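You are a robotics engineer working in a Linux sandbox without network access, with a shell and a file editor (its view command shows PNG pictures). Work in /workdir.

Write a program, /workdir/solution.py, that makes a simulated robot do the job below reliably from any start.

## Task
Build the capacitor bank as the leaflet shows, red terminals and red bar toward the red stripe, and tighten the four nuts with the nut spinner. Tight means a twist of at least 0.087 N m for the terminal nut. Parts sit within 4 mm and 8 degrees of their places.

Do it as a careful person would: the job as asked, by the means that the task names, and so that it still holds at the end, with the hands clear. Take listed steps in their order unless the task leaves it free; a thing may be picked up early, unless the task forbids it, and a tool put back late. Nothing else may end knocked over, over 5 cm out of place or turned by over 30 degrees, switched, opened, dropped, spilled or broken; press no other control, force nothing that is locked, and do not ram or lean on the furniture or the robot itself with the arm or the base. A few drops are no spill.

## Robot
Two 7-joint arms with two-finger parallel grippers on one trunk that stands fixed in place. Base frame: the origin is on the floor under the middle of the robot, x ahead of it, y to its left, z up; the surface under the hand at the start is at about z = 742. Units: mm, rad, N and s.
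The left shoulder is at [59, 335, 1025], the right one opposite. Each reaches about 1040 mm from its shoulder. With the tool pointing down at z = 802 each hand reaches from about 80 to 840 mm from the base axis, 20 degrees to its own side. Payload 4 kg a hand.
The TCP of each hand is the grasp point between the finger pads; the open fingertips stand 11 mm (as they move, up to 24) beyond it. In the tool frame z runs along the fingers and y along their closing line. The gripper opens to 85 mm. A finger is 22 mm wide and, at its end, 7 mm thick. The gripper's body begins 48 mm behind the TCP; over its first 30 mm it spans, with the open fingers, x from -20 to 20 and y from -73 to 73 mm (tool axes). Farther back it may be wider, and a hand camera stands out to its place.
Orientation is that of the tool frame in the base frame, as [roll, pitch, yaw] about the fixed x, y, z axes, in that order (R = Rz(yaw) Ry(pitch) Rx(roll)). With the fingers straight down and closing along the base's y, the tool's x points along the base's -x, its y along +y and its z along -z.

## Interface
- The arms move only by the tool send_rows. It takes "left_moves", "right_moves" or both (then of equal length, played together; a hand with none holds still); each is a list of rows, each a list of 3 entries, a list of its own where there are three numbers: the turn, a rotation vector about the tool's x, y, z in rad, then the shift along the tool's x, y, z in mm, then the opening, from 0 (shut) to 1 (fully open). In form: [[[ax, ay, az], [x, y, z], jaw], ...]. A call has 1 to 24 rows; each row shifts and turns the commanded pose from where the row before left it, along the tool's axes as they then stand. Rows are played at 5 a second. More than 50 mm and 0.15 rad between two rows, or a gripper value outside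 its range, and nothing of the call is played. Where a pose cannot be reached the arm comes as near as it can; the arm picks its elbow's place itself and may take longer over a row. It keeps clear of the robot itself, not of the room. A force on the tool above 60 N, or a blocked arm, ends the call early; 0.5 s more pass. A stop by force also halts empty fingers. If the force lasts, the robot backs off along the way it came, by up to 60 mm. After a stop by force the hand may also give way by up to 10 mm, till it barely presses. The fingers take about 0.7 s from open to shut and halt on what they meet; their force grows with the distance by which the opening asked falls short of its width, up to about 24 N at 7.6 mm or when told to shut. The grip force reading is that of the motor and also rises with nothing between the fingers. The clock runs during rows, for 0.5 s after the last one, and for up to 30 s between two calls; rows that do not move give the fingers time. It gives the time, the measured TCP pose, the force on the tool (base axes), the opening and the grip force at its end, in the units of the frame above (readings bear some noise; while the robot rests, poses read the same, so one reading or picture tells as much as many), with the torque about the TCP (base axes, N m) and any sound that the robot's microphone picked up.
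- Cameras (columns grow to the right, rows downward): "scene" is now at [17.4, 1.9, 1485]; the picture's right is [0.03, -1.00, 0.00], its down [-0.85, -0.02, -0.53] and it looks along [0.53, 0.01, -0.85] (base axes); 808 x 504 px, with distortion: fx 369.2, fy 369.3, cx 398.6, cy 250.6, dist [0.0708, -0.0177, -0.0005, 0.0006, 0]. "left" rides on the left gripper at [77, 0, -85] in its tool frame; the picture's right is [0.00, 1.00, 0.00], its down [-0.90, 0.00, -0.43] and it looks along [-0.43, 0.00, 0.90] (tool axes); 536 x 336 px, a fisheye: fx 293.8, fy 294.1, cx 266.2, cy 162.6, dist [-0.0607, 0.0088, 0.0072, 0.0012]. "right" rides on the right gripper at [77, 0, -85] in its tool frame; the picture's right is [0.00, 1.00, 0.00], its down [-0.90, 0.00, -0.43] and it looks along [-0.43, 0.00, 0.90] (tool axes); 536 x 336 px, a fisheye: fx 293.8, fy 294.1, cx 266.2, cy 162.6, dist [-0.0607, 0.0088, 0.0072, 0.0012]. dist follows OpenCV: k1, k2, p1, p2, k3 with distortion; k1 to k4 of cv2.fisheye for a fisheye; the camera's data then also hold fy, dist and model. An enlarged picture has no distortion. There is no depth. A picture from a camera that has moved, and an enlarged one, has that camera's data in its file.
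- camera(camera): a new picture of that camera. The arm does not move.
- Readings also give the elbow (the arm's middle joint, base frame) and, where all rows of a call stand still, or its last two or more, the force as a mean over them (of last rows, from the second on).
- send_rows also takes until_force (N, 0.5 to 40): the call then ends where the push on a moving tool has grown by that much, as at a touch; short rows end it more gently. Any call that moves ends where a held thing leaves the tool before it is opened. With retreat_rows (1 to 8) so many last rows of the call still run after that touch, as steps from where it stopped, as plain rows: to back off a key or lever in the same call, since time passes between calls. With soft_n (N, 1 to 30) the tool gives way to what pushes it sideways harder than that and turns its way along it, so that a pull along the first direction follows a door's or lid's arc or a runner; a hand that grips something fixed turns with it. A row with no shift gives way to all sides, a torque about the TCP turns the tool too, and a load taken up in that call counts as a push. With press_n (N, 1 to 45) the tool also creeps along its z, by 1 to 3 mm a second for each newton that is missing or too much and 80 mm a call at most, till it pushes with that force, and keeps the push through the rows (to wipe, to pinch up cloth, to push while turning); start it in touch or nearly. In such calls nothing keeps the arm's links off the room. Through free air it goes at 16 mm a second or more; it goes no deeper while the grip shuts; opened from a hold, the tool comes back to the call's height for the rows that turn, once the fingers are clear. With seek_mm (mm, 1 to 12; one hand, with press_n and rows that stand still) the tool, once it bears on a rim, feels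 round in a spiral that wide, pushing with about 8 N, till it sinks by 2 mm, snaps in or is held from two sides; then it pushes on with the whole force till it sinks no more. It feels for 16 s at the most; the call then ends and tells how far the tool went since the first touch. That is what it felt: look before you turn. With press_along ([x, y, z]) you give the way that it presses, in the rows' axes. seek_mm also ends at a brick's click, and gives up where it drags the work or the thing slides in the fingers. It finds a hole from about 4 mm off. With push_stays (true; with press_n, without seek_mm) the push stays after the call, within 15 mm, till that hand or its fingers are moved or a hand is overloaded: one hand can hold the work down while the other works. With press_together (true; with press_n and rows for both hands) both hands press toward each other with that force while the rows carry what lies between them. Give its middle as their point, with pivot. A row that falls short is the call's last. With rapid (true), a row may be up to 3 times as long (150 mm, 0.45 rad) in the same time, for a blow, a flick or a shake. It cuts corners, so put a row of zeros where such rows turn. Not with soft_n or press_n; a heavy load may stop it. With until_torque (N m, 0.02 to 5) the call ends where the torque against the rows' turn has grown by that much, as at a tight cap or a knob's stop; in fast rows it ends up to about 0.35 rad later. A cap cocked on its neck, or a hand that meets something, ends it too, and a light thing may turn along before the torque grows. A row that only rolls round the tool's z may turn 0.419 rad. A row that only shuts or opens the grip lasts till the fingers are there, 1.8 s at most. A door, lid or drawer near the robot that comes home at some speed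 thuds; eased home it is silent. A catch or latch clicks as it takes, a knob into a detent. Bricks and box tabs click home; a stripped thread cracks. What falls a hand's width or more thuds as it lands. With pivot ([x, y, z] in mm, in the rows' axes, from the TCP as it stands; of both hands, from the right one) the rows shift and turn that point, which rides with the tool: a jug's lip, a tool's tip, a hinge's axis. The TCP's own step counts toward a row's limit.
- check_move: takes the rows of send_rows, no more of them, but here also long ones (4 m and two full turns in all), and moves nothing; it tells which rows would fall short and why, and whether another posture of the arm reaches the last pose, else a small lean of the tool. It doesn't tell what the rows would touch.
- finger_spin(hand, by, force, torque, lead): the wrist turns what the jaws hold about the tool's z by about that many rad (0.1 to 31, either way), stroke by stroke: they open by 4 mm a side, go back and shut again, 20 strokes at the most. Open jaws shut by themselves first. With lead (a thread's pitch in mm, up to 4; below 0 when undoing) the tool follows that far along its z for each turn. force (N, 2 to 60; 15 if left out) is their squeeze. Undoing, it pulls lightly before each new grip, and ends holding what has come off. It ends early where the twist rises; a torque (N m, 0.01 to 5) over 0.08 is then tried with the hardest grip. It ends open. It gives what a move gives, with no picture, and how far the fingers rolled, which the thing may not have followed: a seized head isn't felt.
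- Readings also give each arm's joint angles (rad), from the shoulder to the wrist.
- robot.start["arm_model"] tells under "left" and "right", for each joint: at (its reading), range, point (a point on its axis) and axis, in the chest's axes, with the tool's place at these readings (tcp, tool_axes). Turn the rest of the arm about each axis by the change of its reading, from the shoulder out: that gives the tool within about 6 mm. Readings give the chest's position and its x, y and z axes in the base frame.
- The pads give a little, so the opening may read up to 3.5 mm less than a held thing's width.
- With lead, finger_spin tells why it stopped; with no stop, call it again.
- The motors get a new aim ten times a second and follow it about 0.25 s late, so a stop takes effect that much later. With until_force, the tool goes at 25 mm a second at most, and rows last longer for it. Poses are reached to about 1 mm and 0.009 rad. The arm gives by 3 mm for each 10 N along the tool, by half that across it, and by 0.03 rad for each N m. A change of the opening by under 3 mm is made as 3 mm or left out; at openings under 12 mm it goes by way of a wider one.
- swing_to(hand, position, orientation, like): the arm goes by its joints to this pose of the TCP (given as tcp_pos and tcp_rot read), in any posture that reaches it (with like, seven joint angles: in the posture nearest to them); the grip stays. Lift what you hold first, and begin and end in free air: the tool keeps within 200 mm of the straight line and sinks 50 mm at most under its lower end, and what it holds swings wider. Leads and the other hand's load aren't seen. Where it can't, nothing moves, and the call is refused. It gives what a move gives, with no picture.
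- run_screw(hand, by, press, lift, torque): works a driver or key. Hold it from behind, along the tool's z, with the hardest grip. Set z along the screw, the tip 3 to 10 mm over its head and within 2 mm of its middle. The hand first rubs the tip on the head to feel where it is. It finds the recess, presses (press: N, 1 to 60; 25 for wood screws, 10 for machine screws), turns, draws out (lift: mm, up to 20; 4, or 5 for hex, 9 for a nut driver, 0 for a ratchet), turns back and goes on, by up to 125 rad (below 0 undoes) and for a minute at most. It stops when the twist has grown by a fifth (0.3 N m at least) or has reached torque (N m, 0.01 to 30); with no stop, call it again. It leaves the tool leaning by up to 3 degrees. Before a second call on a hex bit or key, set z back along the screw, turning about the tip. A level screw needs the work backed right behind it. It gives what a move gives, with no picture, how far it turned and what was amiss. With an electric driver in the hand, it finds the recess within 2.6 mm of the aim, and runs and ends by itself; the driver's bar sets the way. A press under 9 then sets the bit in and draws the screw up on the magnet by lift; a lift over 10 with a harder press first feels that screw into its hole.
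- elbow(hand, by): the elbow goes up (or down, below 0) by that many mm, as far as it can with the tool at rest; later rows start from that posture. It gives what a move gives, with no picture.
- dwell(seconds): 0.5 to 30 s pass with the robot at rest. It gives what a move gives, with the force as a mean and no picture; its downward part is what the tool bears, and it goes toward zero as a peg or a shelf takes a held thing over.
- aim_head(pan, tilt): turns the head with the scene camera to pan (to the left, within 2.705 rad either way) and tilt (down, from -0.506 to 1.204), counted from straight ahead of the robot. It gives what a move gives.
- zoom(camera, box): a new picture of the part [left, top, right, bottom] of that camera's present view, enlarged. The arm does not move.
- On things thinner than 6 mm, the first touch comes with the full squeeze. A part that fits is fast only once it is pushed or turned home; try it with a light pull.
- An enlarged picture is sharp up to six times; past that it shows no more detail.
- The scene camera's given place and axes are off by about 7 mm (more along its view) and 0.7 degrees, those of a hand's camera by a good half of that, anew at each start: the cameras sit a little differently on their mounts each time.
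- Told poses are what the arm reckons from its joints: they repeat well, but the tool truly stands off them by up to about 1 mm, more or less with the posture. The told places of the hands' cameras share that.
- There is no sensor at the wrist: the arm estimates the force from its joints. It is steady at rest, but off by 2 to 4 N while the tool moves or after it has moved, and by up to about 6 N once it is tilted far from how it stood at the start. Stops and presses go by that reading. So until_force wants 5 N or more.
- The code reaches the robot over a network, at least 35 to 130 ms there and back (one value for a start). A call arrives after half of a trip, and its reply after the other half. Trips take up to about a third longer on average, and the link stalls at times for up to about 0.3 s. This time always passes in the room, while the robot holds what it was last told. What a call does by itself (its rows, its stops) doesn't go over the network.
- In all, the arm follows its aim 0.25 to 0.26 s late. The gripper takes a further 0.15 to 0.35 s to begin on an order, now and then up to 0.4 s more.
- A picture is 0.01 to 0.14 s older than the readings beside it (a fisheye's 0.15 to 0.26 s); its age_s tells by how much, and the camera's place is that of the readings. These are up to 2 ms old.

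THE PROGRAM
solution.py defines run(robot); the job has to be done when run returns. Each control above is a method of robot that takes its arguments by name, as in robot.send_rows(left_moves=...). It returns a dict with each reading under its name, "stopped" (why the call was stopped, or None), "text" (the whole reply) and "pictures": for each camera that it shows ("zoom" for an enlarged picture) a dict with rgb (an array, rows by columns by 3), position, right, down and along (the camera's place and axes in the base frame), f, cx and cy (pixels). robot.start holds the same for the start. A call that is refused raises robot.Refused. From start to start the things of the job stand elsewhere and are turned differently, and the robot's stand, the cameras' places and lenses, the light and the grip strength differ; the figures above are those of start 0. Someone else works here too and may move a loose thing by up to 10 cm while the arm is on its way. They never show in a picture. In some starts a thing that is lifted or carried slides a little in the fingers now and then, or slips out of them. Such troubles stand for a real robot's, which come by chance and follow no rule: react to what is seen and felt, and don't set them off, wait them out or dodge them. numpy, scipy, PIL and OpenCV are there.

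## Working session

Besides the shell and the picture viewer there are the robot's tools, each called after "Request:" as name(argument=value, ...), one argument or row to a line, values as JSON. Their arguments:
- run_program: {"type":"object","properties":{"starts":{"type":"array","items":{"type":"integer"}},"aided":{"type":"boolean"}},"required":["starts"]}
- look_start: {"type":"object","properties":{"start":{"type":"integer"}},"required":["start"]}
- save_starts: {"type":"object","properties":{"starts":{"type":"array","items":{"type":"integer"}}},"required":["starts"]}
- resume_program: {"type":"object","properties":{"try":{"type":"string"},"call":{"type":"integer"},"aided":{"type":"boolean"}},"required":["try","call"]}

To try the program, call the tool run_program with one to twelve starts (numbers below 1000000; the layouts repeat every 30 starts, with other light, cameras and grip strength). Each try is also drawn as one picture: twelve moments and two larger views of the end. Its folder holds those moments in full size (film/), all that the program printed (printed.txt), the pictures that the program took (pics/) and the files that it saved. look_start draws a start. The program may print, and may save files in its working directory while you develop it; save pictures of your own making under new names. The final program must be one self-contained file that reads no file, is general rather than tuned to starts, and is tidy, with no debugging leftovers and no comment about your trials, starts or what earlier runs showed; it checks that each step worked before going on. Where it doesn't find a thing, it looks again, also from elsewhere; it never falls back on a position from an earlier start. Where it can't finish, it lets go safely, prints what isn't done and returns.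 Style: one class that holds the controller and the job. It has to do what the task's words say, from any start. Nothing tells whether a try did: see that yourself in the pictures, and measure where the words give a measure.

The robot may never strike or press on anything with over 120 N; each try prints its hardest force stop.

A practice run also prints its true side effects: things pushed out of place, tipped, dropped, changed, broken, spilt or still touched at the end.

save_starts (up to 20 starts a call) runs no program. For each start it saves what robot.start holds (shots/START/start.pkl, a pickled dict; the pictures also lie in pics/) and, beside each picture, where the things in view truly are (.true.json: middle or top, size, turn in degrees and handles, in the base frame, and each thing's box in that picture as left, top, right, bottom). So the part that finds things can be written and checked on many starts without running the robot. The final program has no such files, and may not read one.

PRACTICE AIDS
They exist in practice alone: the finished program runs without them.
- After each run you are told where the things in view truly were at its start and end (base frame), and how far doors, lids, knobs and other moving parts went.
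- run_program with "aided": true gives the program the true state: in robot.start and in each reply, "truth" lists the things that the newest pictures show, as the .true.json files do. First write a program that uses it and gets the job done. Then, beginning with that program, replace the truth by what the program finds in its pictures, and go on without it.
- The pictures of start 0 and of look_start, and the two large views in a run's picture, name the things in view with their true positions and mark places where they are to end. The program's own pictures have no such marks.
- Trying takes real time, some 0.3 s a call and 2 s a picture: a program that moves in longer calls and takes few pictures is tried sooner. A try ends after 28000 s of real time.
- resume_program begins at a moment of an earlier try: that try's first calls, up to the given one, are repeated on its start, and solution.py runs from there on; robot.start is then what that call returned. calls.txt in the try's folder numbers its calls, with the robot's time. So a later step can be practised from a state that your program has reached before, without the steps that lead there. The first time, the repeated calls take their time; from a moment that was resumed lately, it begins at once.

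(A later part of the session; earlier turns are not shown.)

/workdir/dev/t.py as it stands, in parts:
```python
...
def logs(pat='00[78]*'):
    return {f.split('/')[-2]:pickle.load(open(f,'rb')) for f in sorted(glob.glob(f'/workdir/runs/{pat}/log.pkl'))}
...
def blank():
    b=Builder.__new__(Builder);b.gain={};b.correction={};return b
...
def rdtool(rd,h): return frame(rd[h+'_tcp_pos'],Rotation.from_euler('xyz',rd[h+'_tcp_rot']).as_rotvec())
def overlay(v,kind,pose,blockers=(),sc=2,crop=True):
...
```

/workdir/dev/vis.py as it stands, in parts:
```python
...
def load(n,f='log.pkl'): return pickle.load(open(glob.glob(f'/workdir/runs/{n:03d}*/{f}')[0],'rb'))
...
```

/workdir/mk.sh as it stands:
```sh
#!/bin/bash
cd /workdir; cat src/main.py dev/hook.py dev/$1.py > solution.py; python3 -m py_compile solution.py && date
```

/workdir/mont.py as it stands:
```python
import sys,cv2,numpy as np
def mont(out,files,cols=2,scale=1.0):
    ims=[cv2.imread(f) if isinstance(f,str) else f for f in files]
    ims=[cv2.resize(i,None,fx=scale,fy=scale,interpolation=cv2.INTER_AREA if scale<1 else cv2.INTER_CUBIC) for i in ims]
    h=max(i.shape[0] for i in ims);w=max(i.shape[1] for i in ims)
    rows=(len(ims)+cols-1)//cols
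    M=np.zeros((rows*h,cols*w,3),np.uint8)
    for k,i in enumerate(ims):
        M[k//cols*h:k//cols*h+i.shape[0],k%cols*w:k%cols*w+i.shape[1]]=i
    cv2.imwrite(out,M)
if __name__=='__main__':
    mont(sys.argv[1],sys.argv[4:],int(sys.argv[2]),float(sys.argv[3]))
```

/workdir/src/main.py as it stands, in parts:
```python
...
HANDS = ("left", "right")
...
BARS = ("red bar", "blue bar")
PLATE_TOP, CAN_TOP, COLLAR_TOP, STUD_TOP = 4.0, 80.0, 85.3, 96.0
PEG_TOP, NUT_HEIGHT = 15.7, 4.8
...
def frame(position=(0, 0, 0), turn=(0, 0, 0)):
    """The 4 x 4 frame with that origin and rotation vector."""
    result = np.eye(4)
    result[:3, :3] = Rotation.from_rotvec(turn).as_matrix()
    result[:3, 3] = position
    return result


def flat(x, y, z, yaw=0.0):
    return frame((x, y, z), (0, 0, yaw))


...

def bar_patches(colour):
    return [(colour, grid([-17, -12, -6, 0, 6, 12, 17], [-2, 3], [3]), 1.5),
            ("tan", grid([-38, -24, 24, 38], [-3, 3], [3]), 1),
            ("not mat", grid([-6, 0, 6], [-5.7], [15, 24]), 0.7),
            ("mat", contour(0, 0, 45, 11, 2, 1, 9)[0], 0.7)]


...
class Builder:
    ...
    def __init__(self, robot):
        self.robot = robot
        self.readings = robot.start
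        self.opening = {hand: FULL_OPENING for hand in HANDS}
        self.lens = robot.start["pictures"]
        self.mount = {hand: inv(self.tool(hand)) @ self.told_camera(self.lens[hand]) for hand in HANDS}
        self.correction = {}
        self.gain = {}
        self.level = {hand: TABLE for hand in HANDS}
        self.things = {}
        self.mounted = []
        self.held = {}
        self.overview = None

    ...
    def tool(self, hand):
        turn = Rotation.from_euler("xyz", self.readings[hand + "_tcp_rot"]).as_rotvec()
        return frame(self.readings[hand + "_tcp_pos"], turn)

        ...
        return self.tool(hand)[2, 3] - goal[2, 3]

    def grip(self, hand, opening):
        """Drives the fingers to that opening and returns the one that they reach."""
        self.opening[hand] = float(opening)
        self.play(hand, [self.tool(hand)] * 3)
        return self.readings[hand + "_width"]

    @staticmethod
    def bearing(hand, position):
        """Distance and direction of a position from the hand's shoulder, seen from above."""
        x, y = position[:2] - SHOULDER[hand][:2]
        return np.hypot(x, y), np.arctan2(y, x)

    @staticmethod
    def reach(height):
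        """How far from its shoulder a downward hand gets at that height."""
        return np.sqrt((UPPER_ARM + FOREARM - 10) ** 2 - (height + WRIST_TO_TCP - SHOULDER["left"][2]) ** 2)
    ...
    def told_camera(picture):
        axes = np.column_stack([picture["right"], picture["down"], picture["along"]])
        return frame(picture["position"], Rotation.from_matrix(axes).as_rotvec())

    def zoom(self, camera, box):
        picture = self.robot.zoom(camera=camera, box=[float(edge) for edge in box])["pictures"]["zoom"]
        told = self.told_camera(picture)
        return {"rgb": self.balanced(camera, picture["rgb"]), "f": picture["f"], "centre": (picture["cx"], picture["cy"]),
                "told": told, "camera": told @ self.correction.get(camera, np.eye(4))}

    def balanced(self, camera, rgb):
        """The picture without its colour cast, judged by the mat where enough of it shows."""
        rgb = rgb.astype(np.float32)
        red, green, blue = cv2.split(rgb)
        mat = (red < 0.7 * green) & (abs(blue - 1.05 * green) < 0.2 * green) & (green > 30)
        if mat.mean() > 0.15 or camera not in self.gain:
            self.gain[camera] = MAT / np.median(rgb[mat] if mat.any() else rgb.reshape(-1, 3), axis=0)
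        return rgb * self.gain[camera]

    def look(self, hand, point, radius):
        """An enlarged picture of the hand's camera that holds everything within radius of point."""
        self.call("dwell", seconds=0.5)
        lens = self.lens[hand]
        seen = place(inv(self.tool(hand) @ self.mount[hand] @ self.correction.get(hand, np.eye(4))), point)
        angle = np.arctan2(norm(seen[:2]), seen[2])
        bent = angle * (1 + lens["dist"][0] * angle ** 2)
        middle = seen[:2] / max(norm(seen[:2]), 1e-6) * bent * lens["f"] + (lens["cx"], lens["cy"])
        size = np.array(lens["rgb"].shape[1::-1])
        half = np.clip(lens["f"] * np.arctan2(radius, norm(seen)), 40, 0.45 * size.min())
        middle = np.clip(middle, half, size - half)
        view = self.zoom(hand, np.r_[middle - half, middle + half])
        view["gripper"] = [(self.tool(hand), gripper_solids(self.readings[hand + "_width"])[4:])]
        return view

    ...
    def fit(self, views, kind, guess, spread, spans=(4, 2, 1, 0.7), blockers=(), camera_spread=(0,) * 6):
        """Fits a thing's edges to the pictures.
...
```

```bash
cd /workdir/runs/009_start43; head -c 9000 printed.txt | cut -c1-230; ls | head -80 | tr '\n' ' '
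```

```text
[6 t31] survey -> None
   [10] fit plate q=0.96 (435.8 53.5 743.5 | 0.0 0.0 -92.7) d=(-0.5 0.8 1.5 | 0.0 0.0 -0.7)
   [31] fit plate q=0.82 (434.2 50.7 741.2 | 0.0 0.0 -92.7) d=(2.8 -1.5 -2.2 | 0.0 0.0 0.0) mount (-1.8 3.6 3.5 | 0.2 0.3 0.2)
[31 t66] calibrate left plate -> True
[31 t66] sight left plate [432.  46. 742.] -> True
=== MARK plate call 32 t 67.7
   [38] fit capacitor q=0.94 (463.0 -152.9 745.2 | 0.0 0.0 -149.5) d=(1.3 1.3 3.2 | 0.0 0.0 -13.5)
   [59] fit capacitor q=0.95 (463.0 -147.7 742.8 | 0.0 0.0 -149.1) d=(-2.6 -4.4 -2.5 | 0.0 0.0 0.4) mount (-1.1 2.7 4.7 | -0.1 -0.2 0.1)
[59 t113] calibrate right capacitor 1 -> True
[59 t113] sight right capacitor 1 [ 458. -150.  742.] -> True
[59 t113] plan capacitor 1 [(435.6 81.6 745.2 | 0.0 0.0 -92.7)] -> [1, left, (0.0 0.0 74.8 | 180.0 0.0 0.0), (435.6 81.6 745.2 | 0.0 0.0 -92.7)]
   [66] fit capacitor q=0.97 (463.0 -148.9 742.9 | 0.0 0.0 -148.3) d=(0.6 1.0 0.2 | 0.0 0.0 0.8)
[71 t150] lower left (463.0 -148.9 817.8 | 180.0 0.0 -148.3) -> 0.81 F [-1.9, 0.6, 1.6] w 70.5
[76 t155] grip left 0 -> 50.00 F [-1.1, 1.0, -0.2] w 50.0
[77 t157] pick left capacitor 1 (0.0 0.0 74.8 | 180.0 0.0 0.0) -> True
   [79] fit capacitor q=0.93 (462.6 -149.4 803.7 | -0.2 -0.2 -147.8) d=(0.2 1.1 0.5 | 0.0 -0.1 0.2)
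[79 t158] check_hold left -> True
   [83] fit plate q=0.75 (433.9 49.5 742.0 | 0.0 0.0 -92.7) d=(1.2 -0.2 0.8 | 0.0 0.0 0.0)
   [87] fit capacitor q=0.93 (435.9 79.0 780.1 | 0.2 -0.3 -92.4) d=(0.3 -1.5 -0.3 | 0.0 -0.0 -0.1)
[87 t168] check_hold left -> True
settled (0.5 -0.5 -0.9 | 0.1 -0.1 0.2)
   [92] send_rows {'until_force': 8.0} => ["left joints allow a turn about the tool's z of: [2.967, -5.061]", "stopped in row 8 (left hand): the force on the tool changed by as much as was asked; the commanded pose now lies on the
[92 t175] lower left (435.8 80.8 817.7 | 180.0 0.1 -92.8) -> 4.71 F [-1.3, 1.0, 0.3] w 50.0
seat err (-0.5 -0.2 1.7 | -0.2 -0.1 -0.2)
[93 t177] grip left 62 -> 61.90 F [-1.1, 0.9, 0.9] w 61.9
[94 t178] let_go left 62 -> None
   [96] fit capacitor q=0.88 (435.5 81.2 747.4 | 0.0 0.0 -93.3) d=(-0.7 0.1 1.4 | 0.0 0.0 -0.5)
rel plate (-31.7 0.1 5.4 | 0.0 0.0 -0.5)
=== MARK capacitor 1 call 97 t 180.3
   [101] fit capacitor q=0.86 (418.3 184.7 741.6 | 0.0 0.0 76.6) d=(1.7 0.9 0.4 | 0.0 0.0 -7.4)
[101 t184] sight left capacitor 2 [412. 180. 742.] -> True
[101 t184] plan capacitor 2 [(432.4 18.6 746.0 | 0.0 0.0 -92.7)] -> [1, left, (0.0 0.0 74.8 | 180.0 0.0 0.0), (432.4 18.6 746.0 | 0.0 0.0 -92.7)]
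   [106] fit capacitor q=0.93 (418.0 184.6 742.6 | 0.0 0.0 77.9) d=(-0.2 0.2 0.9 | 0.0 0.0 1.2)
[108 t201] lower left (418.0 184.6 817.4 | 180.0 0.0 77.9) -> 0.69 F [-0.1, 0.6, 1.1] w 69.9
[113 t206] grip left 0 -> 50.00 F [0.5, 0.8, -0.4] w 50.0
[114 t207] pick left capacitor 2 (0.0 0.0 74.8 | 180.0 0.0 0.0) -> True
   [116] fit capacitor q=0.88 (417.6 184.7 801.8 | -0.3 0.1 76.1) d=(-0.1 -0.2 -0.6 | -0.0 0.2 -2.1)
[116 t208] check_hold left -> True
   [120] fit plate q=0.66 (434.1 50.2 742.0 | 0.0 0.0 -92.4) d=(-0.7 0.2 -0.0 | 0.0 0.0 0.4)
   [124] fit capacitor q=0.92 (432.2 17.8 779.0 | 0.1 0.7 -92.4) d=(1.9 0.1 0.2 | 0.0 0.3 2.2)
[124 t224] check_hold left -> True
settled (0.0 0.8 -0.0 | 0.4 0.4 0.2)
   [129] send_rows {'until_force': 8.0} => ["left joints allow a turn about the tool's z of: [2.967, -4.887]", "stopped in row 8 (left hand): the force on the tool changed by as much as was asked; the commanded pose now lies on th
[129 t229] lower left (433.2 21.8 818.3 | 180.0 -0.6 -92.4) -> 4.83 F [-1.6, 0.7, -0.5] w 50.0
seat err (-0.3 -0.2 1.8 | -0.0 0.3 -0.2)
[130 t231] grip left 62 -> 61.90 F [-1.6, 0.3, 1.4] w 61.9
[131 t232] let_go left 62 -> None
   [133] fit capacitor q=0.85 (433.1 18.9 747.0 | 0.0 0.0 -93.1) d=(0.3 0.3 1.0 | 0.0 0.0 -0.7)
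rel plate (31.3 0.3 5.0 | 0.0 0.0 -0.7)
=== MARK capacitor 2 call 134 t 234.0
   [138] fit barrier q=0.88 (292.5 31.5 742.3 | 0.0 0.0 124.1) d=(-1.0 1.3 1.1 | 0.0 0.0 0.1)
[138 t238] sight left barrier [290.  28. 742.] -> True
[138 t238] plan barrier [(434.3 50.1 826.0 | 0.0 0.0 -92.2), (434.3 50.1 826.0 | 0.0 0.0 87.8)] -> [1, right, (0.0 0.0 32.8 | 180.0 0.0 0.0), (434.3 50.1 826.0 | 0.0 0.0 87.8)]
   [145] fit barrier q=1.00 (292.4 33.0 742.7 | 0.0 0.0 123.9) d=(1.3 -0.7 0.4 | 0.0 0.0 -0.1)
[147 t269] lower right (292.4 33.0 775.5 | 180.0 0.0 123.9) -> 0.29 F [-0.4, -0.6, 0.9] w 19.9
[152 t274] grip right 0 -> 2.90 F [-1.7, 1.0, 0.2] w 2.9
[153 t275] pick right barrier (0.0 0.0 32.8 | 180.0 0.0 0.0) -> True
   [155] fit barrier q=0.94 (291.5 32.9 774.0 | 0.3 0.1 123.8) d=(0.4 0.5 1.1 | 0.0 -0.2 -0.1)
[155 t276] check_hold right -> True
   [159] fit plate q=0.63 (434.0 51.7 742.0 | 0.0 0.0 -92.8) d=(-1.5 -0.2 -0.0 | 0.0 0.0 -0.4)
   [159] fit capacitor q=0.94 (435.9 81.7 747.5 | 0.0 0.0 -94.2) d=(-0.5 0.3 0.1 | 0.0 0.0 -1.0)
   [159] fit capacitor q=0.41 (433.1 19.7 747.2 | 0.0 0.0 -94.0) d=(-0.7 -0.1 0.2 | 0.0 0.0 -0.9)
   [163] fit barrier q=0.91 (434.1 50.7 851.6 | 0.0 -0.3 87.2) d=(-0.1 -0.3 0.1 | 0.0 -0.1 0.1)
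[163 t285] check_hold right -> True
settled (0.9 -0.5 0.7 | -0.1 -0.2 0.1)
   [168] send_rows {'until_force': 8.0} => ["right joints allow a turn about the tool's z of: [4.538, -2.967]", "stopped in row 6 (right hand): the force on the tool changed by as much as was asked; the commanded pose now lies on 
[168 t290] lower right (434.7 50.2 854.5 | 180.0 0.2 87.5) -> 5.65 F [-1.6, -0.1, 1.2] w 2.9
seat err (-0.2 -0.5 2.7 | 0.0 -0.2 0.3)
[169 t291] grip right 14 -> 14.10 F [-1.4, 0.3, 0.3] w 14.1
[170 t292] let_go right 14 -> None
   [172] fit barrier q=0.91 (434.8 49.9 827.6 | 0.0 0.0 87.6) d=(-0.4 -0.3 1.6 | 0.0 0.0 0.1)
rel plate (1.7 0.9 85.6 | 0.0 0.0 -179.6)
=== MARK barrier call 173 t 294.7
   [179] fit red bar q=0.72 (586.1 -71.1 741.5 | 0.0 0.0 146.0) d=(-1.0 -0.5 0.2 | 0.0 0.0 -2.0)
   [179] fit red bar q=0.61 (586.1 -71.1 741.4 | 0.0 0.0 -34.0) d=(1.0 0.5 0.2 | 0.0 0.0 -2.0)
[179 t313] sight left red bar [584. -74. 742.] -> True
[179 t313] plan red bar [(423.8 50.4 832.9 | 0.0 0.0 -92.4)] -> [1, right, (0.0 -5.7 39.8 | 180.0 0.0 0.0), (423.8 50.4 832.9 | 0.0 0.0 -92.4)]
   [186] fit red bar q=0.85 (586.6 -70.7 741.8 | 0.0 0.0 145.8) d=(-0.2 -0.6 0.3 | 0.0 0.0 -0.2)
   [186] fit red bar q=0.79 (586.6 -70.7 741.8 | 0.0 0.0 -34.2) d=(0.2 0.7 0.3 | 0.0 0.0 -0.1)
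[188 t340] lower right (589.8 -66.0 781.6 | 180.0 0.0 145.8) -> -0.85 F [-2.0, -2.2, 0.5] w 16.7
[192 t344] grip right 0 -> 2.50 F [-1.7, 0.1, 0.0] w 2.5
[193 t345] pick right red bar (0.0 -5.7 39.8 | 180.0 0.0 0.0) -> True
   [195] fit red bar q=0.91 (587.1 -70.4 772.2 | 0.1 0.0 145.8) d=(-0.1 -0.1 1.2 | 0.0 0.0 -0.1)
[195 t346] check_hold right -> True
   [199] fit plate q=0.76 (433.6 50.8 742.0 | 0.0 0.0 -92.8) d=(0.9 -0.4 0.0 | 0.0 0.0 -0.1)
   [199] fit barrier q=0.92 (434.6 50.1 828.5 | 0.0 0.0 87.7) d=(0.2 0.2 0.9 | 0.0 0.0 0.1)
   [203] fit red bar q=1.00 (422.5 50.2 852.7 | 0.0 0.1 -92.1) d=(0.7 -1.1 -0.5 | 0.0 0.0 0.5)
[203 t367] check_hold right -> True
settled (0.4 0.2 -0.6 | -0.4 0.4 0.3)
[208 t372] lower right (419.3 51.3 869.9 | 180.0 -0.1 -92.8) -> 2.54 F [-4.7, -0.9, 5.3] w 2.5
seat err (-0.2 0.2 -0.5 | -0.1 -0.0 0.1)
[209 t374] grip right 10 -> 10.10 F [-1.8, 0.3, -0.5] w 10.1
[210 t375] let_go right 10 -> None
   [212] fit red bar q=0.90 (424.1 50.9 833.3 | 0.0 0.0 -93.1) d=(-0.4 0.5 -0.4 | 0.0 0.0 -0.7)
rel plate (0.4 -9.5 91.3 | 0.0 0.0 -0.2)
=== MARK red bar call 213 t 377.1
   [217] fit blue bar q=0.75 (396.0 -147.5 742.6 | 0.0 0.0 -100.7) d=(-1.6 0.7 -0.2 | 0.0 0.0 -0.7)
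   [217] fit blue bar q=0.83 (395.9 -147.5 742.5 | 0.0 0.0 79.3) d=(1.6 -0.6 -0.3 | 0.0 0.0 -0.7)
[217 t382] sight right blue bar [ 394. -150.  742.] -> True
[217 t382] plan blue bar [(445.6 49.7 833.8 | 0.0 0.0 87.7)] -> [1, right, (0.0 -5.7 39.8 | 180.0 0.0 0.0), (445.6 49.7 833.8 | 0.0 0.0 87.7)]
   [222] fit blue bar q=0.91 (395.9 -147.7 742.0 | 0.0 0.0 79.3) d=(-0.2 -0.1 -0.5 | 0.0 0.0 0.0)
   [222] fit blue bar q=0.77 (396.0 -147.7 742.0 | 0.0 0.0 -100.6) d=(0.1 0.2 -0.5 | 0.0 0.0 0.1)
[225 t400] lower right (401.5 -148.7 781.8 | 180.0 0.0 79.3) -> 0.55 F [-1.9, -1.0, -0.3] w 16.0
[229 t404] grip right 0 -> 2.50 F [-0.6, 0.1, 0.1] w 2.5
[230 t404] pick right blue bar (0.0 -5.7 39.8 | 180.0 0.0 0.0) -> True
   [232] fit blue bar q=0.94 (395.4 -148.1 772.1 | 0.1 -0.1 79.1) d=(-0.1 -0.3 1.4 | 0.0 -0.0 -0.0)
[232 t406] check_hold right -> True
   [236] fit plate q=0.85 (434.3 51.6 741.1 | 0.0 0.0 -92.9) d=(-0.8 0.7 -0.9 | 0.0 0.0 -0.0)
   [236] fit barrier q=0.91 (435.3 50.5 828.6 | 0.0 0.0 87.0) d=(0.5 -0.6 0.1 | 0.0 0.0 -0.7)
   [240] fit blue bar q=0.94 (447.3 50.6 854.3 | 0.1 -0.3 87.3) d=(0.3 -0.1 -0.6 | 0.0 -0.1 0.2)
[240 t414] check_hold right -> True
settled (-0.1 0.4 -0.7 | 0.1 0.3 -0.2)
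[245 t418] lower right (451.5 49.5 869.8 | 180.0 0.1 86.8) -> 2.44 F [-2.0, -1.4, 4.9] w 2.5
seat err (0.8 -0.3 -0.6 | -0.0 0.0 -0.1)
[246 t4
calls.txt f0010_plate.jpg f0010_plate.pkl f0031_plate.jpg f0031_plate.pkl f0038_capacitor.jpg f0038_capacitor.pkl f0059_capacitor.jpg f0059_capacitor.pkl f0066_capacitor.jpg f0066_capacitor.pkl f0079_capacitor.jpg f0079_capacitor.pkl f0083_plate.jpg f0083_plate.pkl f0087_capacitor.jpg f0087_capacitor.pkl f0096_capacitor.jpg f0096_capacitor.pkl f0101_capacitor.jpg f0101_capacitor.pkl f0106_capacitor.jpg f0106_capacitor.pkl f0116_capacitor.jpg f0116_capacitor.pkl f0120_plate.jpg f0120_plate.pkl f0124_capacitor.jpg f0124_capacitor.pkl f0133_capacitor.jpg f0133_capacitor.pkl f0138_barrier.jpg f0138_barrier.pkl f0145_barrier.jpg f0145_barrier.pkl f0155_barrier.jpg f0155_barrier.pkl f0159_capacitor.jpg f0159_capacitor.pkl f0159_capacitorb.jpg f0159_capacitorb.pkl f0159_plate.jpg f0159_plate.pkl f0163_barrier.jpg f0163_barrier.pkl f0172_barrier.jpg f0172_barrier.pkl f0179_redbar.jpg f0179_redbar.pkl f0179_redbarb.jpg f0179_redbarb.pkl f0186_redbar.jpg f0186_redbar.pkl f0186_redbarb.jpg f0186_redbarb.pkl f0195_redbar.jpg f0195_redbar.pkl f0199_barrier.jpg f0199_barrier.pkl f0199_plate.jpg f0199_plate.pkl f0203_redbar.jpg f0203_redbar.pkl f0212_redbar.jpg f0212_redbar.pkl f0217_bluebar.jpg f0217_bluebar.pkl f0217_bluebarb.jpg f0217_bluebarb.pkl f0222_bluebar.jpg f0222_bluebar.pkl f0222_bluebarb.jpg f0222_bluebarb.pkl f0232_bluebar.jpg f0232_bluebar.pkl f0236_barrier.jpg f0236_barrier.pkl f0236_plate.jpg f0236_plate.pkl f0240_bluebar.jpg 
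```

```bash
cd /workdir/runs/009_start43; python3 ../../mont.py /tmp/a.png 4 0.75 $(ls f*.jpg | tail -n 26 | grep -v 'b.jpg' | head -n 11) s*bank.png; ls f*.jpg | tail -n 26 | grep -v 'b.jpg' | head -n 11 | tr '\n' ' '
```

```text
f0138_barrier.jpg f0145_barrier.jpg f0155_barrier.jpg f0159_capacitor.jpg f0159_plate.jpg f0163_barrier.jpg f0172_barrier.jpg f0179_redbar.jpg f0186_redbar.jpg f0195_redbar.jpg f0199_barrier.jpg 
```

View /tmp/a.png

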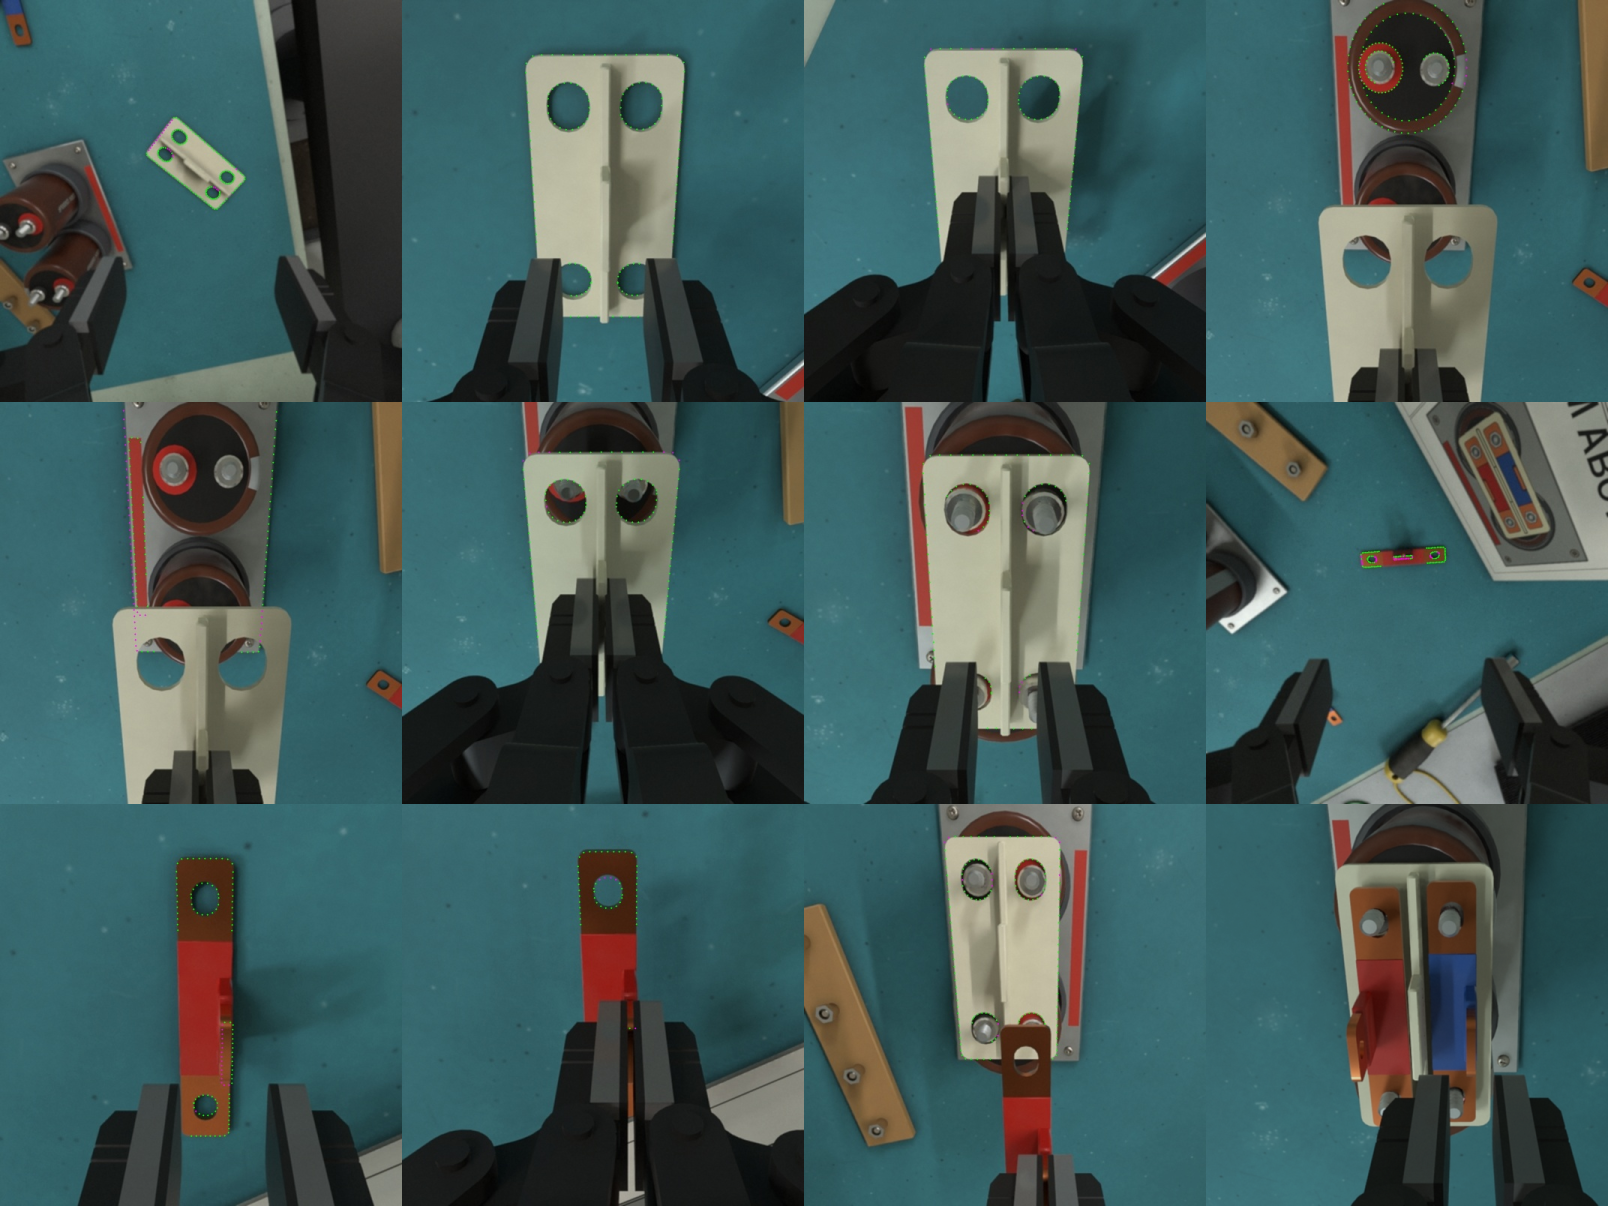

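```bash
cd /workdir/dev; cat >> t.py <<'E'
def ld(run,name):
    a=list(pickle.load(open(glob.glob(f'/workdir/runs/{run}*/{name}*.pkl')[0],'rb')))
    for v in a[0]: v['rgb']=v['rgb'].astype(np.float32)
    return a
def lds(run,name):
    v=pickle.load(open(glob.glob(f'/workdir/runs/{run}*/{name}*.pkl')[0],'rb'));v['rgb']=v['rgb'].astype(np.float32);return v
def P6(T): return '(%.2f %.2f %.2f | %.2f %.2f %.2f)'%(*T[:3,3],*np.degrees(Rotation.from_matrix(T[:3,:3]).as_euler('xyz')))
E
python3 - <<'E'
from t import *
ims=[]
for f in('f0079','f0087','f0116','f0124'):
    a=ld('009',f);ims.append(overlay(a[0][0],a[1],a[7][0]))
a=ld('009','f0031')
for v in a[0]: ims.append(overlay(dict(v,camera=v['camera']@a[7][2]),a[1],a[7][0],sc=3))
for f in('f0083','f0120','f0096','f0133'):
    a=ld('009',f);ims.append(overlay(a[0][0],a[1],a[7][0]))
mont('/tmp/a.png',ims,4,1)
E
```

```text
(no output)
```

View /tmp/a.png

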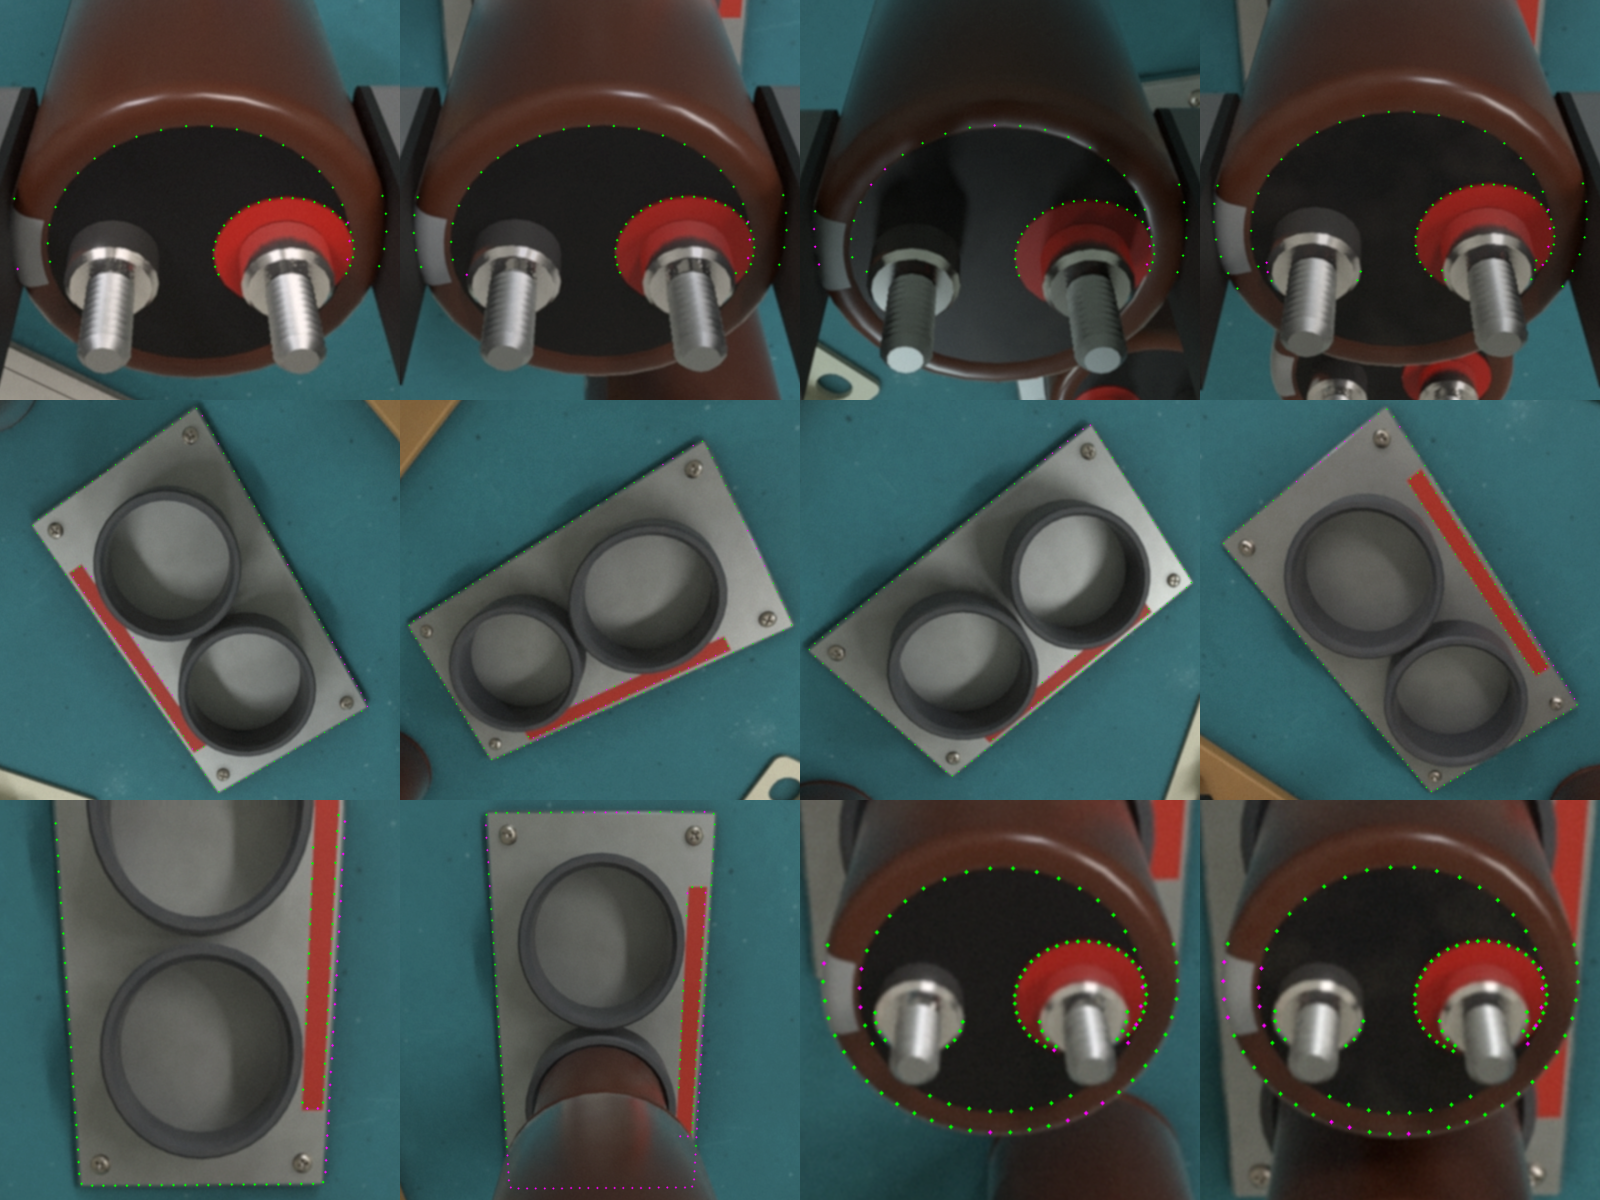

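```bash
cd /workdir/dev; python3 - <<'E'
from t import *
import json
things,log=logs()['008_start41']
for e in log[1:]:
    h=e['view']['name'];print(h,P6(inv(rdtool(e['rd'],h))@e['view']['told']),np.round(e['view']['centre'],1))
for f in('f0079','f0087','f0116','f0124'):
    a=ld('009',f);v=a[0][0];print(P6(inv(v['gripper'][0][0])@v['told']),v['f'],v['centre'],P6(inv(v['camera'])@a[7][0]))
E
```

```text
left (75.85 0.28 -85.00 | -25.55 0.04 90.06) [267.8 267.8]
left (77.20 -0.76 -84.91 | -25.40 -0.01 90.02) [267.8 267.8]
left (77.32 -0.78 -85.20 | -25.44 -0.04 90.04) [269.  238.1]
left (76.24 0.00 -84.95 | -25.55 -0.04 90.08) [267.8 267.8]
left (75.78 -0.12 -84.90 | -25.46 -0.05 90.05) [269.  377.2]
right (76.85 0.27 -86.01 | -25.45 0.01 90.12) [267.8 267.8]
right (76.77 0.12 -85.67 | -25.43 0.06 90.02) [211.2 273.3]
right (76.71 -0.01 -85.65 | -25.47 -0.04 90.05) [267.8 267.8]
right (77.17 0.05 -85.65 | -25.48 -0.12 90.08) [269.  384.8]
right (77.02 0.15 -85.80 | -25.49 -0.00 90.02) [267.8 267.8]
right (77.05 0.18 -85.75 | -25.49 0.03 90.09) [262.8 378.5]
right (77.12 -0.02 -85.55 | -25.43 -0.00 90.06) [267.8 267.8]
right (76.94 -0.04 -85.61 | -25.38 0.06 90.13) [267.8 267.8]
right (76.92 -0.06 -86.05 | -25.43 -0.03 90.14) [271.7 345.2]
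(77.83 -0.92 -85.25 | -25.55 -0.03 90.09) 700.7 (241.7, 25.0) (1.01 -1.65 174.07 | -179.83 25.36 -90.31)
(78.13 0.36 -85.21 | -25.49 0.04 90.03) 696.5 (251.6, 28.4) (0.89 -1.54 174.27 | -179.67 25.30 -90.17)
(75.48 0.08 -85.15 | -25.54 0.01 90.05) 697.8 (240.4, 26.7) (1.11 -3.95 174.03 | -178.72 25.02 -87.77)
(78.01 0.17 -85.26 | -25.42 0.02 90.06) 703.3 (242.3, 23.5) (0.96 -3.02 174.24 | -179.69 24.63 -90.18)
```

```bash
cd /workdir; python3 - <<'E'
s=open('src/main.py').read()
old=s[s.index('    @staticmethod\n    def told_camera'):s.index('    def balanced')]
new='''    def zoom(self, camera, box):
        """An enlarged picture with its camera's frame. A hand's camera is placed from the TCP, which reads truer."""
        picture = self.robot.zoom(camera=camera, box=[float(edge) for edge in box])["pictures"]["zoom"]
        axes = np.column_stack([picture["right"], picture["down"], picture["along"]])
        pose = frame(picture["position"], Rotation.from_matrix(axes).as_rotvec())
        if camera in HANDS:
            pose[:3, 3] = self.tool(camera)[:3, 3] + pose[:3, :3] @ MOUNT[:3, :3].T @ MOUNT[:3, 3]
        return {"rgb": self.balanced(camera, picture["rgb"]), "f": picture["f"], "centre": (picture["cx"], picture["cy"]),
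                "camera": pose @ self.correction.get(camera, np.eye(4))}

'''
s=s.replace(old,new)
s=s.replace('''        self.mount = {hand: inv(self.tool(hand)) @ self.told_camera(self.lens[hand]) for hand in HANDS}\n''','')
s=s.replace('self.tool(hand) @ self.mount[hand] @','self.tool(hand) @ MOUNT @')
s=s.replace('''def bar_patches(colour):''','''MOUNT = frame((77, 0, -85), (0, -0.4447, 0)) @ flat(0, 0, 0, np.pi / 2)


def bar_patches(colour):''')
s=s.replace('PLATE_TOP, CAN_TOP, COLLAR_TOP, STUD_TOP = 4.0,','PLATE_TOP, CAN_TOP, COLLAR_TOP, STUD_TOP = 5.0,')
open('src/main.py','w').write(s)
E
cd dev; cat > s3.py <<'E'
from t import *
print(P6(MOUNT))
def fix(v,corr=np.eye(4)):
    T=v['told'].copy();T[:3,3]=v['gripper'][0][0][:3,3]+T[:3,:3]@MOUNT[:3,:3].T@MOUNT[:3,3];v['camera']=T@corr;return v
b=blank();C={}
for h,f in(('left','f0031'),('right','f0059')):
    a=ld('009',f);V=[fix(v) for v in a[0]];P,q,c=b.fit(V,*a[1:7]);C[h]=c;print(h,P6(P),'%.2f'%q,P6(c))
if __name__=='__main__':
  for f in sorted(glob.glob('/workdir/runs/009*/f0*.pkl')):
    n=int(f.split('/')[-1][1:5])
    if n<60: continue
    h='right' if 140<n<175 or n>180 else 'left'
    a=ld('009',f.split('/')[-1][:-4]+'.pk'[:0]) if False else list(pickle.load(open(f,'rb')))
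    v=a[0][0];v['rgb']=v['rgb'].astype(np.float32);fix(v,C[h]);sp=list(a[3]);sp[2]=3
    P,q,_=b.fit([v],a[1],a[7][0],sp,(3,2,1,.7),a[5]);held=a[3][4]>0
    print(n,h[0],a[1],'%.2f'%q,'HELD '+P6(inv(v['gripper'][0][0])@P) if held else P6(P))
E
python3 s3.py
```

```text
(77.00 0.00 -85.00 | -25.48 0.00 90.00)
left (434.43 52.21 740.85 | 0.00 0.00 -92.71) 0.85 (-1.44 4.41 4.15 | 0.37 0.20 0.17)
right (463.08 -147.49 741.11 | 0.00 0.00 -149.07) 0.95 (-1.16 3.01 5.30 | -0.02 -0.21 0.05)
66 l capacitor 0.97 (463.57 -147.17 742.39 | 0.00 0.00 -148.37)
79 l capacitor 0.87 HELD (-0.95 0.20 75.10 | -179.95 0.34 -0.11)
83 l plate 0.75 (434.27 50.98 742.25 | 0.00 0.00 -92.75)
87 l capacitor 0.94 HELD (-0.96 0.20 75.28 | -179.95 0.42 -0.04)
96 l capacitor 0.90 (435.71 82.73 746.89 | 0.00 0.00 -93.43)
101 l capacitor 0.87 (418.62 186.43 741.38 | 0.00 0.00 76.92)
106 l capacitor 0.92 (418.39 185.52 742.34 | 0.00 0.00 77.38)
116 l capacitor 0.83 HELD (0.38 0.39 76.29 | 179.99 -0.51 3.46)
120 l plate 0.67 (434.38 51.71 741.43 | 0.00 0.00 -92.41)
124 l capacitor 0.92 HELD (0.56 0.21 75.83 | -179.92 -0.15 -0.03)
133 l capacitor 0.86 (433.35 20.67 747.01 | 0.00 0.00 -93.00)
138 l barrier 0.88 (292.89 32.20 744.28 | 0.00 0.00 124.12)
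145 r barrier 0.99 (292.63 32.98 741.10 | 0.00 0.00 123.96)
155 r barrier 0.94 HELD (0.45 -0.01 33.13 | -179.99 0.24 0.07)
159 r capacitor 0.94 (435.70 81.84 746.34 | 0.00 0.00 -94.20)
159 r capacitor 0.43 (432.93 19.90 746.28 | 0.00 0.00 -93.80)
159 r plate 0.63 (433.84 51.95 740.73 | 0.00 0.00 -92.73)
163 r barrier 0.91 HELD (0.50 0.02 33.18 | -179.99 0.25 -0.01)
172 r barrier 0.91 (434.96 50.40 826.50 | 0.00 0.00 87.67)
179 l red bar 0.75 (586.58 -69.37 743.04 | 0.00 0.00 145.90)
179 l red bar 0.67 (586.57 -69.40 742.86 | 0.00 0.00 -34.09)
186 r red bar 0.86 (586.84 -70.72 740.44 | 0.00 0.00 145.82)
186 r red bar 0.77 (586.86 -70.67 740.48 | 0.00 0.00 -34.16)
195 r red bar 0.92 HELD (-0.35 -5.12 39.76 | -179.98 -0.19 -0.12)
199 r barrier 0.87 (435.06 50.58 826.96 | 0.00 0.00 87.72)
199 r plate 0.75 (434.07 51.15 740.32 | 0.00 0.00 -92.81)
203 r red bar 1.00 HELD (0.11 -5.13 40.51 | -179.96 -0.09 -0.25)
212 r red bar 0.88 (424.56 51.48 831.04 | 0.00 0.00 -92.74)
217 r blue bar 0.73 (396.30 -147.06 740.73 | 0.00 0.00 -100.65)
217 r blue bar 0.82 (396.24 -147.01 740.53 | 0.00 0.00 79.33)
222 r blue bar 0.92 (396.02 -147.76 740.43 | 0.00 0.00 79.41)
222 r blue bar 0.77 (396.09 -147.76 740.42 | 0.00 0.00 -100.55)
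232 r blue bar 0.94 HELD (-0.12 -5.20 39.46 | -179.98 -0.09 -0.06)
236 r barrier 0.88 (435.40 50.48 827.02 | 0.00 0.00 87.00)
236 r plate 0.85 (434.39 51.49 739.29 | 0.00 0.00 -92.82)
240 r blue bar 0.94 HELD (0.27 -5.12 40.31 | -179.97 0.16 -0.25)
249 r blue bar 0.95 (445.87 50.22 831.43 | 0.00 0.00 86.51)
```

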